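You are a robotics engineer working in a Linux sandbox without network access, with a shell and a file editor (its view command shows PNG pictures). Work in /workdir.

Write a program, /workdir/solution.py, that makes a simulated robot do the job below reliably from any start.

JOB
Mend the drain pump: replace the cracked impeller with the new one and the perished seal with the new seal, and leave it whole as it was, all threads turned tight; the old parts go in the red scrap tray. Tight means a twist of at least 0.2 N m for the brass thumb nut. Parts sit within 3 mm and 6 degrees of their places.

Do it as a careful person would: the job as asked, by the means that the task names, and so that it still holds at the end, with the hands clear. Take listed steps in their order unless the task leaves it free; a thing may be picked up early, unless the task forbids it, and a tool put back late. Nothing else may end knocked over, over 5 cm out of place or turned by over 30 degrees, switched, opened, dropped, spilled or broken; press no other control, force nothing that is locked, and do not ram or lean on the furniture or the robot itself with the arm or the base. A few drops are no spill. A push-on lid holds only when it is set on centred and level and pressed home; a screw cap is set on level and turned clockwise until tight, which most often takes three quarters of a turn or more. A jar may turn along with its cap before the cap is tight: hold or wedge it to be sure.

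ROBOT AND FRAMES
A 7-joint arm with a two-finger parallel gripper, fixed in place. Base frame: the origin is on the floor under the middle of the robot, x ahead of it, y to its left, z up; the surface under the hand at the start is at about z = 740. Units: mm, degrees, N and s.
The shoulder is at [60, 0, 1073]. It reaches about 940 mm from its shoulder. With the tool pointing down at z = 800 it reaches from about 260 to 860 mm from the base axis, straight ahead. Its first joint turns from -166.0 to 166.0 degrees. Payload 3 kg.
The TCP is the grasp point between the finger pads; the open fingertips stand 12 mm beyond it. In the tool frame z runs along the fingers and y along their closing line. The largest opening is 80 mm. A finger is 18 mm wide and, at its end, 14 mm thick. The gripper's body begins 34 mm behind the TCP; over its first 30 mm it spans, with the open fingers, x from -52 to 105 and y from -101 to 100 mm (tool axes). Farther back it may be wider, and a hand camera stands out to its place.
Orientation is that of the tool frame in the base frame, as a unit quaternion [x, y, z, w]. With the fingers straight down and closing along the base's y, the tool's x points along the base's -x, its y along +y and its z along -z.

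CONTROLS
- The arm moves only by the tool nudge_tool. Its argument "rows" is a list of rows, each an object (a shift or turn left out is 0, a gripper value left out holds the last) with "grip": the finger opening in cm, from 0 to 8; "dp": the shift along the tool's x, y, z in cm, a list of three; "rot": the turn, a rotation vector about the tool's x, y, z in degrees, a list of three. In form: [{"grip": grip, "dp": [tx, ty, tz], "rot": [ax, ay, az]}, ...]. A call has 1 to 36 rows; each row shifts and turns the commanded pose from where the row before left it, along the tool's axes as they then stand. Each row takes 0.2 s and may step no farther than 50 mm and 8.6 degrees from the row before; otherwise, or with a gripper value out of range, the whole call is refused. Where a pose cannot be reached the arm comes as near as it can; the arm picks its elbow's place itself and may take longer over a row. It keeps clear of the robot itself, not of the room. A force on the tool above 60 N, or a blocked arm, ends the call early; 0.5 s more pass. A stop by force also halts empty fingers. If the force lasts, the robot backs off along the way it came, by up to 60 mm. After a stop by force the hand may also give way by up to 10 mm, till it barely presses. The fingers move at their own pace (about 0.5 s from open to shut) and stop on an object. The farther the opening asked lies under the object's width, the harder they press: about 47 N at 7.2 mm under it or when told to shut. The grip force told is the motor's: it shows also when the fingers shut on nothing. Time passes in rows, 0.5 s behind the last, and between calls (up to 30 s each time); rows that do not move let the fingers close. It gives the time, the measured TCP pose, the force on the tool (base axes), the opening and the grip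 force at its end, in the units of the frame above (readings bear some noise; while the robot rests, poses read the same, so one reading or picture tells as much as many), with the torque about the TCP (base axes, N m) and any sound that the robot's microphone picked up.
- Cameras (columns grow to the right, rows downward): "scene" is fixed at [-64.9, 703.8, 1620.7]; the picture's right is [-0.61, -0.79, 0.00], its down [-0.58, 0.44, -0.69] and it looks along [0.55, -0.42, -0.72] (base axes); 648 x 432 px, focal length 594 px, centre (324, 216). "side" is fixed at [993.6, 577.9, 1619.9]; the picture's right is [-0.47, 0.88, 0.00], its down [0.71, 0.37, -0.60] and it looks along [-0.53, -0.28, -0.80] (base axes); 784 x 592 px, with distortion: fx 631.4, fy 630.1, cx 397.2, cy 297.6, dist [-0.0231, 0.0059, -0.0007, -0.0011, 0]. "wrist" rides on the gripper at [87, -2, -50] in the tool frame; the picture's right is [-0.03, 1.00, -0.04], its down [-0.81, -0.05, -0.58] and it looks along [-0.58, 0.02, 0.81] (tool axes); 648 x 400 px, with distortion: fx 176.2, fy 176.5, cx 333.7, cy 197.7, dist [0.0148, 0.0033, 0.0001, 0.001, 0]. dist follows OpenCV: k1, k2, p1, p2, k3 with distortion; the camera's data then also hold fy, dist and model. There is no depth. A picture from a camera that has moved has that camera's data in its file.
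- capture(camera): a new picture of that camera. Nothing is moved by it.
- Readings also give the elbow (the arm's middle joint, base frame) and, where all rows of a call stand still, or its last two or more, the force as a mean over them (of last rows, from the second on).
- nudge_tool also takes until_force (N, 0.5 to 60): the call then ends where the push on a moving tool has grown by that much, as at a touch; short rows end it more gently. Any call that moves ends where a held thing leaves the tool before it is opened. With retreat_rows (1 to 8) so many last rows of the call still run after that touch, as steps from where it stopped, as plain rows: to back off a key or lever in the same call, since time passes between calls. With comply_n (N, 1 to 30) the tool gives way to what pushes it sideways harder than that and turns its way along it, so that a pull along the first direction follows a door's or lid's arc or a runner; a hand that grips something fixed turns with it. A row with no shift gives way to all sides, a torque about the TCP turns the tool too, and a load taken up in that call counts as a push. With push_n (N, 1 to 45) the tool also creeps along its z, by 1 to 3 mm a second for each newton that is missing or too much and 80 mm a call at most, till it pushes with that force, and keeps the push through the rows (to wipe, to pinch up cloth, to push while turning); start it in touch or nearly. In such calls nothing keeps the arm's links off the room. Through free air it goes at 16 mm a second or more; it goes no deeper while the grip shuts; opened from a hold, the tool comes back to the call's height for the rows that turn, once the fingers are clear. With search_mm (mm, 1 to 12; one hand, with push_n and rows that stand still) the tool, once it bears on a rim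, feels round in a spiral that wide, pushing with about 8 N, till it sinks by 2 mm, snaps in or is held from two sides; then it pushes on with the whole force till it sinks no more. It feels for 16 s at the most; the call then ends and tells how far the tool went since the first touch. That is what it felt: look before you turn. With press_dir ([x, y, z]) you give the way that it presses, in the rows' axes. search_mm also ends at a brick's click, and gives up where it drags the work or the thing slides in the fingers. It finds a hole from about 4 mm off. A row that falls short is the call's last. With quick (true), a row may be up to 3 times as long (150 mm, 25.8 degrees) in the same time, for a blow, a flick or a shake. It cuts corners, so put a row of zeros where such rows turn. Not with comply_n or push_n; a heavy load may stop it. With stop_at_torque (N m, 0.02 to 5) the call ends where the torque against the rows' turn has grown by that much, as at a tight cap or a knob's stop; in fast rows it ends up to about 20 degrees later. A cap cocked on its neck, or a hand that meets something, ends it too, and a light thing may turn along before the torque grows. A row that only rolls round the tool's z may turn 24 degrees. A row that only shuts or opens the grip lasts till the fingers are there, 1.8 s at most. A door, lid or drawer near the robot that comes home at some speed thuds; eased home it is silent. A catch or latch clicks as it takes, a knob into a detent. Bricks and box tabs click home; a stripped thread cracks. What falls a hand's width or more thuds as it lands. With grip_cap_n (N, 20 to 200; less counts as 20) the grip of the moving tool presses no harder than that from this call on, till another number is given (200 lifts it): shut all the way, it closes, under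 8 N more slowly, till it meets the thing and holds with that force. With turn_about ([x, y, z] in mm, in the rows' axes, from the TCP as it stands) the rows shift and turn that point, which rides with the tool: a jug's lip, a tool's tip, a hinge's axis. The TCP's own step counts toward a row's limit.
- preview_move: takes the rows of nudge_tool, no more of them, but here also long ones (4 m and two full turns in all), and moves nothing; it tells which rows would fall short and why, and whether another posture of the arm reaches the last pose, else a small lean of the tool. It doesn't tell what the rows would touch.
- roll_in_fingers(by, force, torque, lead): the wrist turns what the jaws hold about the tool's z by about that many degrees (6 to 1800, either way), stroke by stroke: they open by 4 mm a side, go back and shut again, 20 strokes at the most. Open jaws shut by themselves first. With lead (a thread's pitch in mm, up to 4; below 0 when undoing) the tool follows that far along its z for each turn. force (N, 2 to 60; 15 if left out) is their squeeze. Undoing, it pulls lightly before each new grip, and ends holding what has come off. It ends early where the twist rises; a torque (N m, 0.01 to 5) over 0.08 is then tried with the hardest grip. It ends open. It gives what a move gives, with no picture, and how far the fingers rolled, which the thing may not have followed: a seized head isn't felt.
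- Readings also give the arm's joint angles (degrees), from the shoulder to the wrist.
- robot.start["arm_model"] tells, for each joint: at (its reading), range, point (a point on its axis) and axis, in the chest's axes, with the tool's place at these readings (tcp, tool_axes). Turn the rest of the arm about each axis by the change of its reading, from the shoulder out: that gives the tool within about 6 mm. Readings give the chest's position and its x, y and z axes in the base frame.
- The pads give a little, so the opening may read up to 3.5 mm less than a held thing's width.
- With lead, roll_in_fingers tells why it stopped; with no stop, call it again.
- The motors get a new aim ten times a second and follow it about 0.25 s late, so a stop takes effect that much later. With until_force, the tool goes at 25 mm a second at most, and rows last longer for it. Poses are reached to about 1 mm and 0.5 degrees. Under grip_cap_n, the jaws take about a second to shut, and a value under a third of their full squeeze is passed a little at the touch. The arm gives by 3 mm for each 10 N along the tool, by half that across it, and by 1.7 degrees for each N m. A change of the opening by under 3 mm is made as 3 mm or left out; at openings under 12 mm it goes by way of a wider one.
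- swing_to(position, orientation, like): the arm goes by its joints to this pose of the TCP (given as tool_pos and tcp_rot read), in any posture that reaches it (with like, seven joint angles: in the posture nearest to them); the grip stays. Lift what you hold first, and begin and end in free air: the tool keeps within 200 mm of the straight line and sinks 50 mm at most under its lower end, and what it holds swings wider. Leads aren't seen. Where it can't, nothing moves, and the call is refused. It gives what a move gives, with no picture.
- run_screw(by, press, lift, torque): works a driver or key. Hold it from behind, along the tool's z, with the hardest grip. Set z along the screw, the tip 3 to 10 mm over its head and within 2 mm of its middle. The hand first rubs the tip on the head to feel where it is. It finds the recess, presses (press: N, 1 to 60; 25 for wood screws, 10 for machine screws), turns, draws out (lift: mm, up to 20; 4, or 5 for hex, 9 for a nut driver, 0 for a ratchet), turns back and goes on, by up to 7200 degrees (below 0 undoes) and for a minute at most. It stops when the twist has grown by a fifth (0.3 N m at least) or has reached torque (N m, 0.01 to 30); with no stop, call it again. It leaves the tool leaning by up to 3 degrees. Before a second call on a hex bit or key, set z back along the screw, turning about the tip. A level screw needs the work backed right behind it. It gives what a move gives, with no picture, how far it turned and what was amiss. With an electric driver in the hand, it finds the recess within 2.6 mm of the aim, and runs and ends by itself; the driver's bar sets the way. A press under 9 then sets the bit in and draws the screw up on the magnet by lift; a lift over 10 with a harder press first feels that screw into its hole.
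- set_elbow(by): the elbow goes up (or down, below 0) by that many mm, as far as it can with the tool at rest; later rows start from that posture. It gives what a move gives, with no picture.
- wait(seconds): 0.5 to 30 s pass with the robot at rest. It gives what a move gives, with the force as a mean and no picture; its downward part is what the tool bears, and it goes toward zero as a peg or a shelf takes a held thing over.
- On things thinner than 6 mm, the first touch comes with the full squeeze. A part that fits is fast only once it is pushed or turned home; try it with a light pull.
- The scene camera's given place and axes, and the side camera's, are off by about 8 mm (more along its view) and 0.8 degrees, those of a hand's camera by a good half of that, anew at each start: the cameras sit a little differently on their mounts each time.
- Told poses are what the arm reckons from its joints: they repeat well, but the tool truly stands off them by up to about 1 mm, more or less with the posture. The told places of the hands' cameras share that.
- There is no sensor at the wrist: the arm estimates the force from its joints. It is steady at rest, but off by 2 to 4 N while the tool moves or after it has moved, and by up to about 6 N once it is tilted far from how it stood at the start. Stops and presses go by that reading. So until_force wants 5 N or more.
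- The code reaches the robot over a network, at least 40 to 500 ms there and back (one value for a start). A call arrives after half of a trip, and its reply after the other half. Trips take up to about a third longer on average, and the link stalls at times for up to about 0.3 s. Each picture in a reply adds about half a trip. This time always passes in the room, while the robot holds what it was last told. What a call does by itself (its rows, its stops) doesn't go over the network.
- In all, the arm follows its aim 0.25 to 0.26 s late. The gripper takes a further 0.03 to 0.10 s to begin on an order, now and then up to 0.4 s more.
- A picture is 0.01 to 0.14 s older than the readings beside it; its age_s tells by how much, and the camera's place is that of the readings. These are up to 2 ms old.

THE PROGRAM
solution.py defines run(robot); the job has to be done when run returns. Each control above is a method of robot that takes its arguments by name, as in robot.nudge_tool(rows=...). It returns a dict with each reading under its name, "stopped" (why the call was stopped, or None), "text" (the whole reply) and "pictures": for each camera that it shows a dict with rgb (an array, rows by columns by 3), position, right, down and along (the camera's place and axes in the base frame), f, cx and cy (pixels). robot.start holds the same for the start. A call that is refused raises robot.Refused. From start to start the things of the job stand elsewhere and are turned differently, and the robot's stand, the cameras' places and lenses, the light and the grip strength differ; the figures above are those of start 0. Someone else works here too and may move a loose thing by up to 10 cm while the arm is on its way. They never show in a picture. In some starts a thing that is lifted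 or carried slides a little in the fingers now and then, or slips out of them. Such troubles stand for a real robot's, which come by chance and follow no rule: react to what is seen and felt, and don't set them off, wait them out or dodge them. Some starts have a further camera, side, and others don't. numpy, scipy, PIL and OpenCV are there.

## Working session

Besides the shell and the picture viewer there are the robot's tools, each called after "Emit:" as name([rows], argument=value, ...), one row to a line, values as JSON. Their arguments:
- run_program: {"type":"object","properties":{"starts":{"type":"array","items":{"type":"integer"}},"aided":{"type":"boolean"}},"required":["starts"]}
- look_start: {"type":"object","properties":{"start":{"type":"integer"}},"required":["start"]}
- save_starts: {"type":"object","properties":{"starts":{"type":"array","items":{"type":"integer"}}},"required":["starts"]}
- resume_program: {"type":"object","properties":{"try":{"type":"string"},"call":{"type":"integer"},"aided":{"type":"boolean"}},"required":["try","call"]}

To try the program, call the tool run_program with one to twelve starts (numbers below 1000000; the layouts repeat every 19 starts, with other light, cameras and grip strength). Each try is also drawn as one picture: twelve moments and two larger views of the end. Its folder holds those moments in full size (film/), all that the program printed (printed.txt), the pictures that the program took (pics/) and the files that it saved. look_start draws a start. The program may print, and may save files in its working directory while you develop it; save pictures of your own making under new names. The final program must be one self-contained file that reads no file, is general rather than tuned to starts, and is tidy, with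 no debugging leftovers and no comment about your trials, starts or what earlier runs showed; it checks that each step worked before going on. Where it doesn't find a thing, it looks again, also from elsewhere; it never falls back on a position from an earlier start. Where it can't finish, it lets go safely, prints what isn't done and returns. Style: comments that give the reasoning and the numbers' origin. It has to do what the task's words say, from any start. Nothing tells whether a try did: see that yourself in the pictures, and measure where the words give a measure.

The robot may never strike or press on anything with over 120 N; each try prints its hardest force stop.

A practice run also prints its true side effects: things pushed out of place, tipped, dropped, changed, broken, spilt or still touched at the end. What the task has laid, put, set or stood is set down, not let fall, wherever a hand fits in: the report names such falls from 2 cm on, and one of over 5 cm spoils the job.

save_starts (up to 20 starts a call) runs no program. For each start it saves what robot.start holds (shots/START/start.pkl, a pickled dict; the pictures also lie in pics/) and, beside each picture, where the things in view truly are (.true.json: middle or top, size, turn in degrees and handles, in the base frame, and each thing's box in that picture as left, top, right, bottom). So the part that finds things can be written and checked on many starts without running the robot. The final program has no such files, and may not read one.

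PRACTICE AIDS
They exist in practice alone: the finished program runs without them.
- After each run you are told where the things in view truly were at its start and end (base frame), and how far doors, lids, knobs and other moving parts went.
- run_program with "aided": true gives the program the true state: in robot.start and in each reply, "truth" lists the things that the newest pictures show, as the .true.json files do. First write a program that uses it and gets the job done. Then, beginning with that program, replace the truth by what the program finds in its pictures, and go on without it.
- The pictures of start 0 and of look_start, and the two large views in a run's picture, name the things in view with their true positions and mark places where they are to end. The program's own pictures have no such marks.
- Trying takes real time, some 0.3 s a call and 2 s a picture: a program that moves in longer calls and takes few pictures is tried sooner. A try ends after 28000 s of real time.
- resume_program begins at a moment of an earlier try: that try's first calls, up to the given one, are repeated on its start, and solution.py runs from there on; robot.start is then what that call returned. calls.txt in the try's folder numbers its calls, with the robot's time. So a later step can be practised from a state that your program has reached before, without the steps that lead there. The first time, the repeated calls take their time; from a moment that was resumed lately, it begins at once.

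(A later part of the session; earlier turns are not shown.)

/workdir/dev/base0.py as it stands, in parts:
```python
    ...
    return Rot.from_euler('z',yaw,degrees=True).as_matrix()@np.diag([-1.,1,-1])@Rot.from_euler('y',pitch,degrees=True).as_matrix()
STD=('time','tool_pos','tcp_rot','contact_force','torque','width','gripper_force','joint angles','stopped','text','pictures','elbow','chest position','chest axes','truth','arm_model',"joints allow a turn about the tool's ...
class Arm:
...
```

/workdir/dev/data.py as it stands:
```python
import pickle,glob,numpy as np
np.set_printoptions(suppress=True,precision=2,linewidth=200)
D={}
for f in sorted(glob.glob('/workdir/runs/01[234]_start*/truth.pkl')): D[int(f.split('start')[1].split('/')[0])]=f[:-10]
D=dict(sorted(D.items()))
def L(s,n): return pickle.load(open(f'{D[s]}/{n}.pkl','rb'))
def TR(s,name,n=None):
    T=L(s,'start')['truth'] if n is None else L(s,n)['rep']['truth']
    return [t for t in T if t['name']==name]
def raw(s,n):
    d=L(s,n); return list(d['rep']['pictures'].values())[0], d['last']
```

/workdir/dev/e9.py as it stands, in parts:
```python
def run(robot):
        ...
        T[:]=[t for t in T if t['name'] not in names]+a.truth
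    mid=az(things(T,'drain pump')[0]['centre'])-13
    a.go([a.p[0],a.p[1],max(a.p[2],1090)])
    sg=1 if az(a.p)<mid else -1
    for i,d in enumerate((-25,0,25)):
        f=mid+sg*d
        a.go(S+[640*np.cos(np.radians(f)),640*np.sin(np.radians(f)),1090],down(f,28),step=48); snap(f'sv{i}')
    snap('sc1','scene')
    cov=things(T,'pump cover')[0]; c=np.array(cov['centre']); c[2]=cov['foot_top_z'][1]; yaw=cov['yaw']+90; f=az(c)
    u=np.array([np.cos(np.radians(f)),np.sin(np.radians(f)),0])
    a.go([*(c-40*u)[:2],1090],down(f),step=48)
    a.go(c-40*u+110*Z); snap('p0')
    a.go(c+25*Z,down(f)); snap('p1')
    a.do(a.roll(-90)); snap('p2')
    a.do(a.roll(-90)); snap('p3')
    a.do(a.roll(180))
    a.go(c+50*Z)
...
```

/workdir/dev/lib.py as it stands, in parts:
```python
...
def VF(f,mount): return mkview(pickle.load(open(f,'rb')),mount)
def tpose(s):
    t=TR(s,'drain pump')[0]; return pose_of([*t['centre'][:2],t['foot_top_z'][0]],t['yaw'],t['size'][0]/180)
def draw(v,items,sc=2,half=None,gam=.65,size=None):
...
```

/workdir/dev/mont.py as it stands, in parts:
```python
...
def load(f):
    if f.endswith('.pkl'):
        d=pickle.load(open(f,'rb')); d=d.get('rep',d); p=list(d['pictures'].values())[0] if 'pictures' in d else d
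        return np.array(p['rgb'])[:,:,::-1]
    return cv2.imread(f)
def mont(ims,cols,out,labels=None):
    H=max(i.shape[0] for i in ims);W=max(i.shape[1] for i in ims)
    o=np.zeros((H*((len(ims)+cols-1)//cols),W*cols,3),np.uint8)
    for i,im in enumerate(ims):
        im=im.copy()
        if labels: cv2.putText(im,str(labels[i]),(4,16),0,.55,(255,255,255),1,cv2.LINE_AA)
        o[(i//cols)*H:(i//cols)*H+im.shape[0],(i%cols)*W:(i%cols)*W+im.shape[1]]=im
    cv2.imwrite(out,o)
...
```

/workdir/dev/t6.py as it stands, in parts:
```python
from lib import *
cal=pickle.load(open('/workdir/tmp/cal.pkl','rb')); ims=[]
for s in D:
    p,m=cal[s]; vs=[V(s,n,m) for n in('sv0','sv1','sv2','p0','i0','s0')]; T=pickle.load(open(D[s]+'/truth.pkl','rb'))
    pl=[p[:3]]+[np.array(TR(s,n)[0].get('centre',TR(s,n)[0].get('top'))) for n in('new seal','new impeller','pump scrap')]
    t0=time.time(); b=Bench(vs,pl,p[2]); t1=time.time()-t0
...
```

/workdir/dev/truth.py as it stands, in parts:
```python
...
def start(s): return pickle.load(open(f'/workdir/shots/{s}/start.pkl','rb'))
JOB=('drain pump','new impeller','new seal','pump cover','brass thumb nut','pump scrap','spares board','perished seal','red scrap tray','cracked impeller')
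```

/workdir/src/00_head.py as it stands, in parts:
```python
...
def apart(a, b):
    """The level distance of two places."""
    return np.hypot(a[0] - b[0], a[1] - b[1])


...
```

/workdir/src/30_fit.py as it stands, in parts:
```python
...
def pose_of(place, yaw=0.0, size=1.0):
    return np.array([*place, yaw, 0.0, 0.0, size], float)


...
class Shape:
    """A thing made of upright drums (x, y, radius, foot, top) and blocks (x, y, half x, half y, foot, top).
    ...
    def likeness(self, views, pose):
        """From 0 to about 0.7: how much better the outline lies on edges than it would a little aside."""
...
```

View /workdir/tmp/a.png

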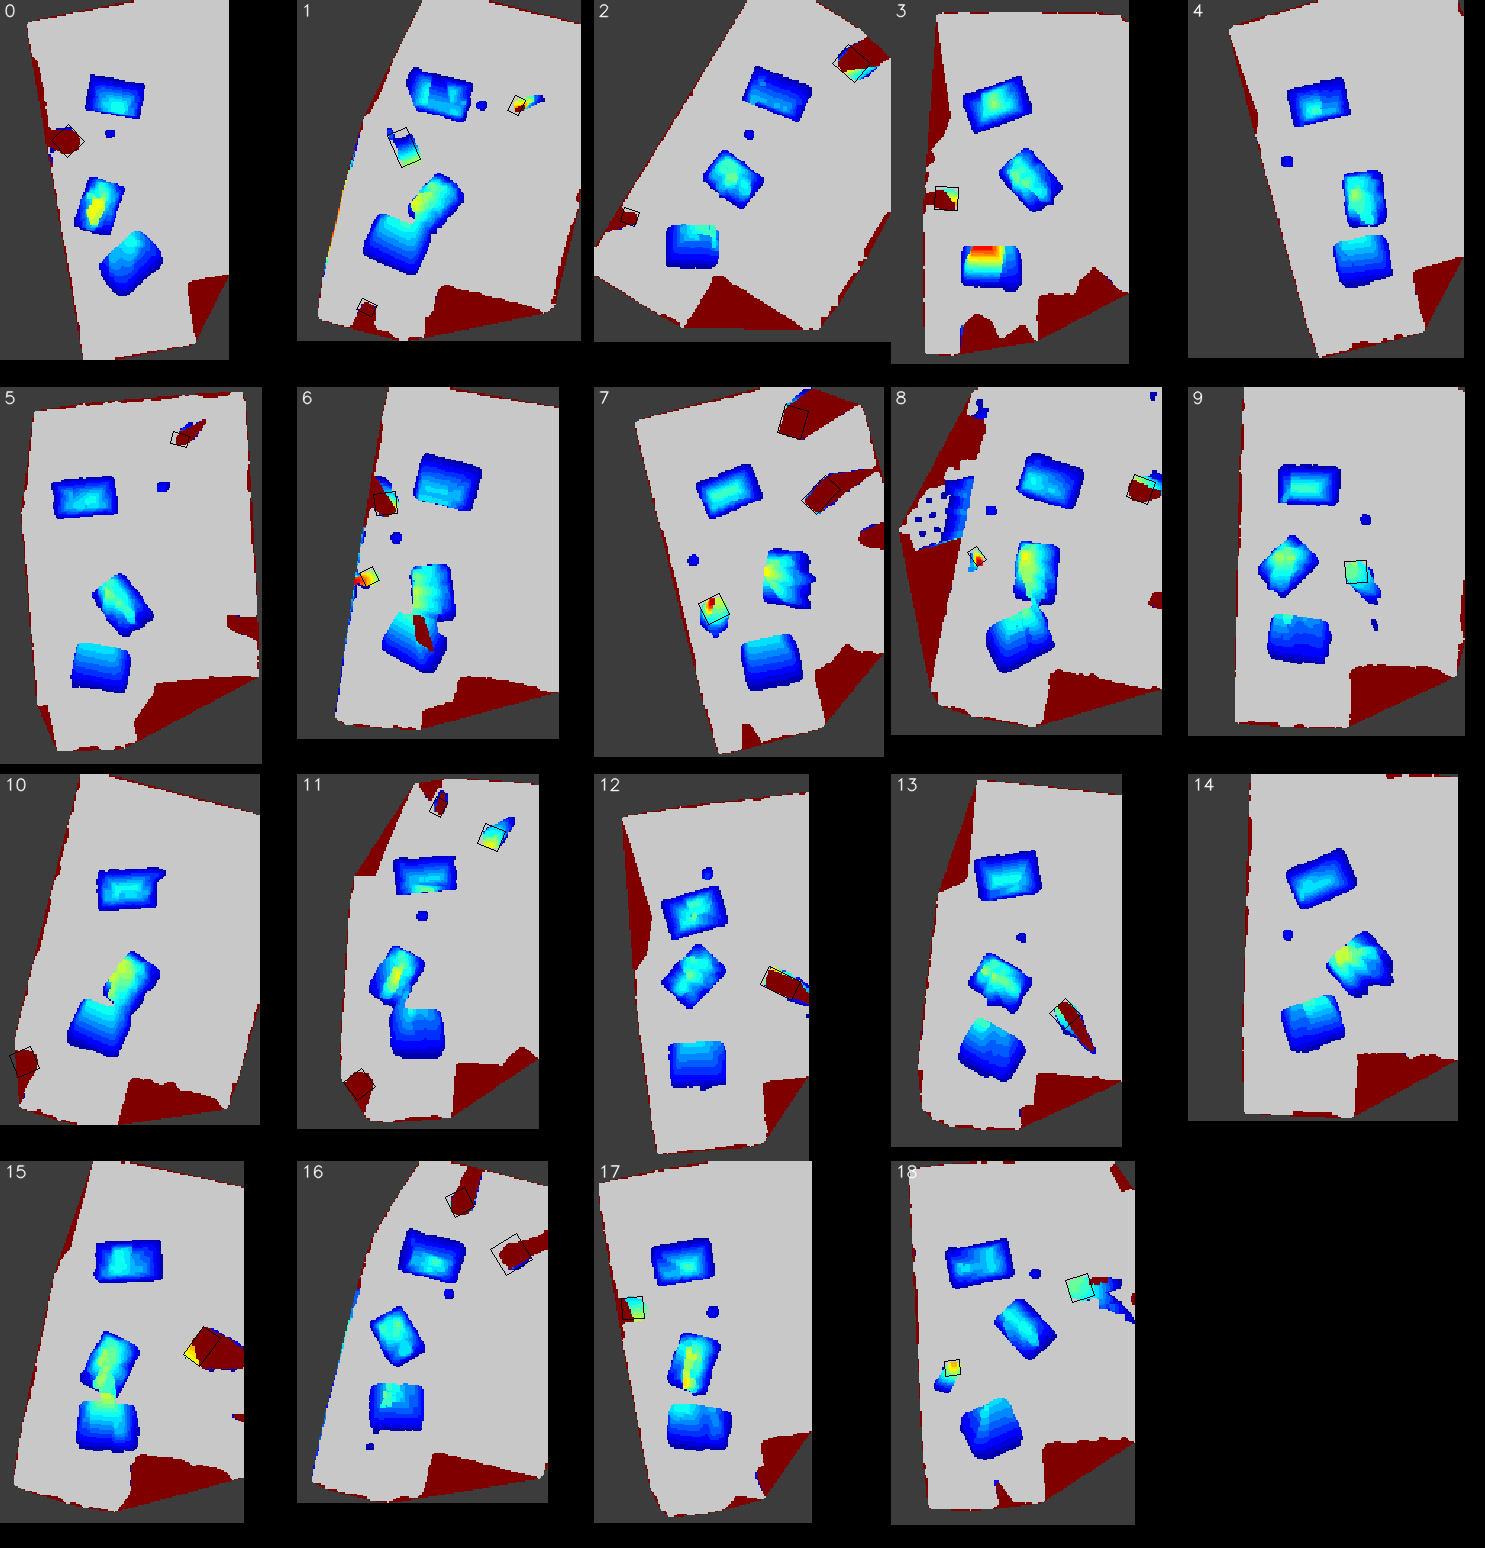

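```bash
cd /workdir && cat > dev/t7.py <<'EOF'
from lib import *
cal=pickle.load(open('/workdir/tmp/cal.pkl','rb'))
for n in('new seal','new impeller','brass thumb nut','pump scrap'):
    r=sorted((int(apart(t.get('centre',t.get('top')),SHOULDER)),s) for s in D for t in TR(s,n)); print(n,r[:3],r[-4:])
print([(s,TR(s,'new seal')[0]['foot_top_z'][0]-tpose(s)[2],round(tpose(s)[6],2)) for s in D][:19].__repr__().replace('np.float64',''))
am=L(0,'start')['arm_model']; print(str(am)[:900])
p,m=cal[0]; m[2]-=.8; p[2]+=.8; ims=[]; s=p[6]
OLD=Shape(rims=[(0,0,28.6,5.8),(0,0,28.6,1.2),(0,0,24.9,5.8),(0,0,24.9,1.2)],period=0)
for f,sh,h,name in (('005_start0/nut300',NUT,17.5,'brass thumb nut'),('016_start0/n0',NUT,21,'brass thumb nut'),('016_start0/c1',COVER,30,'pump cover'),('005_start0/cov0',COVER,30,'pump cover'),('007_start0/i4',IMPELLER,31,'new impeller'),('007_start0/i3',IMPELLER,31,'new impeller'),('008_start0/s3',NEW_SEAL,11,'new seal'),('007_start0/v5',OLD,13,'perished seal')):
    v=VF(f'/workdir/runs/{f}.pkl',m); t=min([t for t in v.truth if t['name']==name],key=lambda t:apart(t['centre'],v.tcp))
    q0=pose_of(v.tcp-h*UP,t['yaw'],s); q=sh.fit([v],q0,[2,2,2,3,3,3,0],slide=5)
    b=BODY.fit([v],p,[3,3,0,2,0,0,0],slide=5)
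    print(f,(q-q0)[:6],'true',np.r_[t['centre'][:2],t['centre'][2]-t['size'][2]/2]-q0[:3],t['tilt'],round(sh.likeness([v],q),2),'body',b[[0,1,3]],round(BODY.likeness([v],b),2)); ims.append(draw(v,[(sh,q)],size=400))
for f in ('015_start0/a0','015_start0/a45','016_start0/a0','016_start0/a45','016_start0/a-90','016_start0/a90','016_start0/b','015_start0/b'):
    v=VF(f'/workdir/runs/{f}.pkl',m); b=BODY.fit([v],p,[3,3,0,2,0,0,0],slide=5); q0=pose_of(b[:3]+80*s*UP,0,s); q=NEW_SEAL.fit([v],q0,[3,3,3,0,5,5,0],slide=5)
    print(f,b[[0,1,3]],round(BODY.likeness([v],b),2),(q-q0)[:6],round(NEW_SEAL.likeness([v],q),2))
mont(ims,4,'/workdir/tmp/a.png')
EOF
python3 dev/t7.py; grep -h -o "'stopped in row[^}]*" runs/00*/printed.txt | sed 's/row [0-9]*//' | sort | uniq -c
```

```text
new seal [(480, 11), (481, 5), (485, 0)] [(615, 7), (619, 2), (620, 6), (622, 8)]
new impeller [(337, 4), (384, 15), (446, 0)] [(644, 17), (692, 5), (728, 18), (767, 9)]
brass thumb nut [(459, 12), (499, 12), (510, 2)] [(773, 7), (781, 14), (789, 7), (790, 6)]
pump scrap [(660, 12), (670, 2), (677, 1)] [(824, 5), (843, 6), (854, 7), (860, 8)]
[(0, (13.0), (0.98)), (1, (12.0), (0.93)), (2, (12.0), (0.99)), (3, (12.0), (0.99)), (4, (12.0), (0.96)), (5, (13.0), (0.98)), (6, (12.0), (0.92)), (7, (12.0), (0.96)), (8, (13.0), (1.02)), (9, (12.0), (0.94)), (10, (11.0), (0.93)), (11, (11.0), (0.98)), (12, (13.0), (1.01)), (13, (13.0), (0.99)), (14, (12.0), (0.97)), (15, (12.0), (1.01)), (16, (11.0), (0.94)), (17, (11.0), (0.98)), (18, (12.0), (0.93))]
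{'at': [11.32, -37.43, 2.31, 144.35, 1.52, 73.06, 12.81], 'range': [[-164.0, 164.0], [-99.0, 99.0], [-164.0, 164.0], [6.0, 174.0], [-164.0, 164.0], [-33.0, 179.0], [-209.0, 119.0]], 'point': [[60.0, 0.0, 0.0], [60.0, 0.0, 0.0], [-128.3, -37.7, 250.9], [-64.8, -21.6, 301.0], [316.5, 66.7, 268.0], [316.5, 66.7, 268.0], [402.3, 86.1, 161.0]], 'axis': [[0.0, 0.0, 1.0], [-0.1963, 0.9805, 0.0], [-0.596, -0.1193, 0.7941], [-0.2275, 0.9735, -0.0245], [0.9331, 0.2107, -0.2914], [-0.22, 0.9755, 0.0009], [-0.0001, 0.0009, -1.0]], 'slides': [False, False, False, False, False, False, False], 'tcp': [402.3, 86.2, 61.0], 'tool_axes': [[-1.0, 0.0018, 0.0001], [0.0018, 1.0, 0.0009], [-0.0001, 0.0009, -1.0]]}
005_start0/nut300 [-0.    0.16 -0.56  0.    0.44  0.16] true [ 0.8 -0.7 -1.5] 0 0.36 body [442.19 400.69 -71.63] 0.32
016_start0/n0 [-0.03 -0.49  0.62  0.    0.41 -0.12] true [ 0.  -0.9 -0.7] 0 0.3 body [441.18 398.22 -72.41] 0.21
016_start0/c1 [ 0.21 -0.25 -0.29 -0.17 -0.29 -0.29] true [-0.3 -0.2  0.3] 0 0.42 body [441.62 398.   -72.93] 0.36
005_start0/cov0 [ 0.12  0.49  0.9   0.39 -0.32  0.46] true [-0.6  0.5  1.1] 0 0.41 body [443.47 399.32 -71.56] 0.39
007_start0/i4 [-0.08 -1.35  1.09 -0.74  0.79  0.71] true [ 0.1  0.3 -1. ] 0 0.24 body [441.94 398.95 -72.71] 0.37
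007_start0/i3 [-0.08  1.49  0.55 -0.99 -1.39 -1.66] true [ 0.2  0.1 -0.5] 0 0.29 body [442.85 399.14 -72.63] 0.32
008_start0/s3 [-1.31 -0.6  -0.39 -0.    2.84  1.74] true [ 0.2 -0.5 -0.8] 0 0.21 body [441.38 398.31 -73.  ] 0.36
007_start0/v5 [-0.33  0.56  0.64 -0.   -0.37  1.14] true [ 0.3 -0.6 -1.2] 2 0.2 body [442.58 399.12 -73.03] 0.41
015_start0/a0 [441.52 398.56 -73.08] 0.31 [1.94 1.45 2.46 0.   2.42 4.85] 0.14
015_start0/a45 [441.67 398.38 -73.02] 0.37 [2.2  0.76 2.41 0.   1.61 2.29] 0.13
016_start0/a0 [441.53 398.38 -73.08] 0.31 [1.91 0.91 2.84 0.   1.87 5.01] 0.14
016_start0/a45 [441.8  398.33 -72.99] 0.35 [-0.07  0.2   1.75  0.    2.28 -1.35] 0.14
016_start0/a-90 [440.98 398.64 -72.97] 0.37 [-0.13  0.33  1.3   0.    2.68  3.48] 0.17
016_start0/a90 [441.46 398.69 -72.98] 0.36 [-0.02  0.02  1.5   0.    2.   -1.95] 0.15
016_start0/b [441.63 398.24 -72.98] 0.39 [ 0.19  0.25  1.34  0.    2.21 -1.03] 0.39
015_start0/b [441.87 398.97 -72.97] 0.41 [2.33 1.53 3.06 0.   1.01 3.68] 0.35
     11 'stopped in ': "the force on the tool changed by as much as was asked; the commanded pose now lies on the row's line, as far along as the tool got"
      1 'stopped in ': 'it sank and bears again, or is held from two sides; the commanded pose is now the measured one'
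      1 'stopped in ': 'the force on the tool passed its limit at 114 N (the readings are from after the stop); the commanded pose is now the measured one'
      1 'stopped in ': 'the force on the tool passed its limit at 137 N (the readings are from after the stop); the commanded pose is now the measured one'
      1 'stopped in ': 'the force on the tool passed its limit at 282 N (the readings are from after the stop); the commanded pose is now the measured one'
      1 'stopped in ': 'the force on the tool passed its limit at 87 N (the readings are from after the stop); the commanded pose is now the measured one'
      1 'stopped in ': 'the held thing left the tool; the commanded pose is now the measured one'
```

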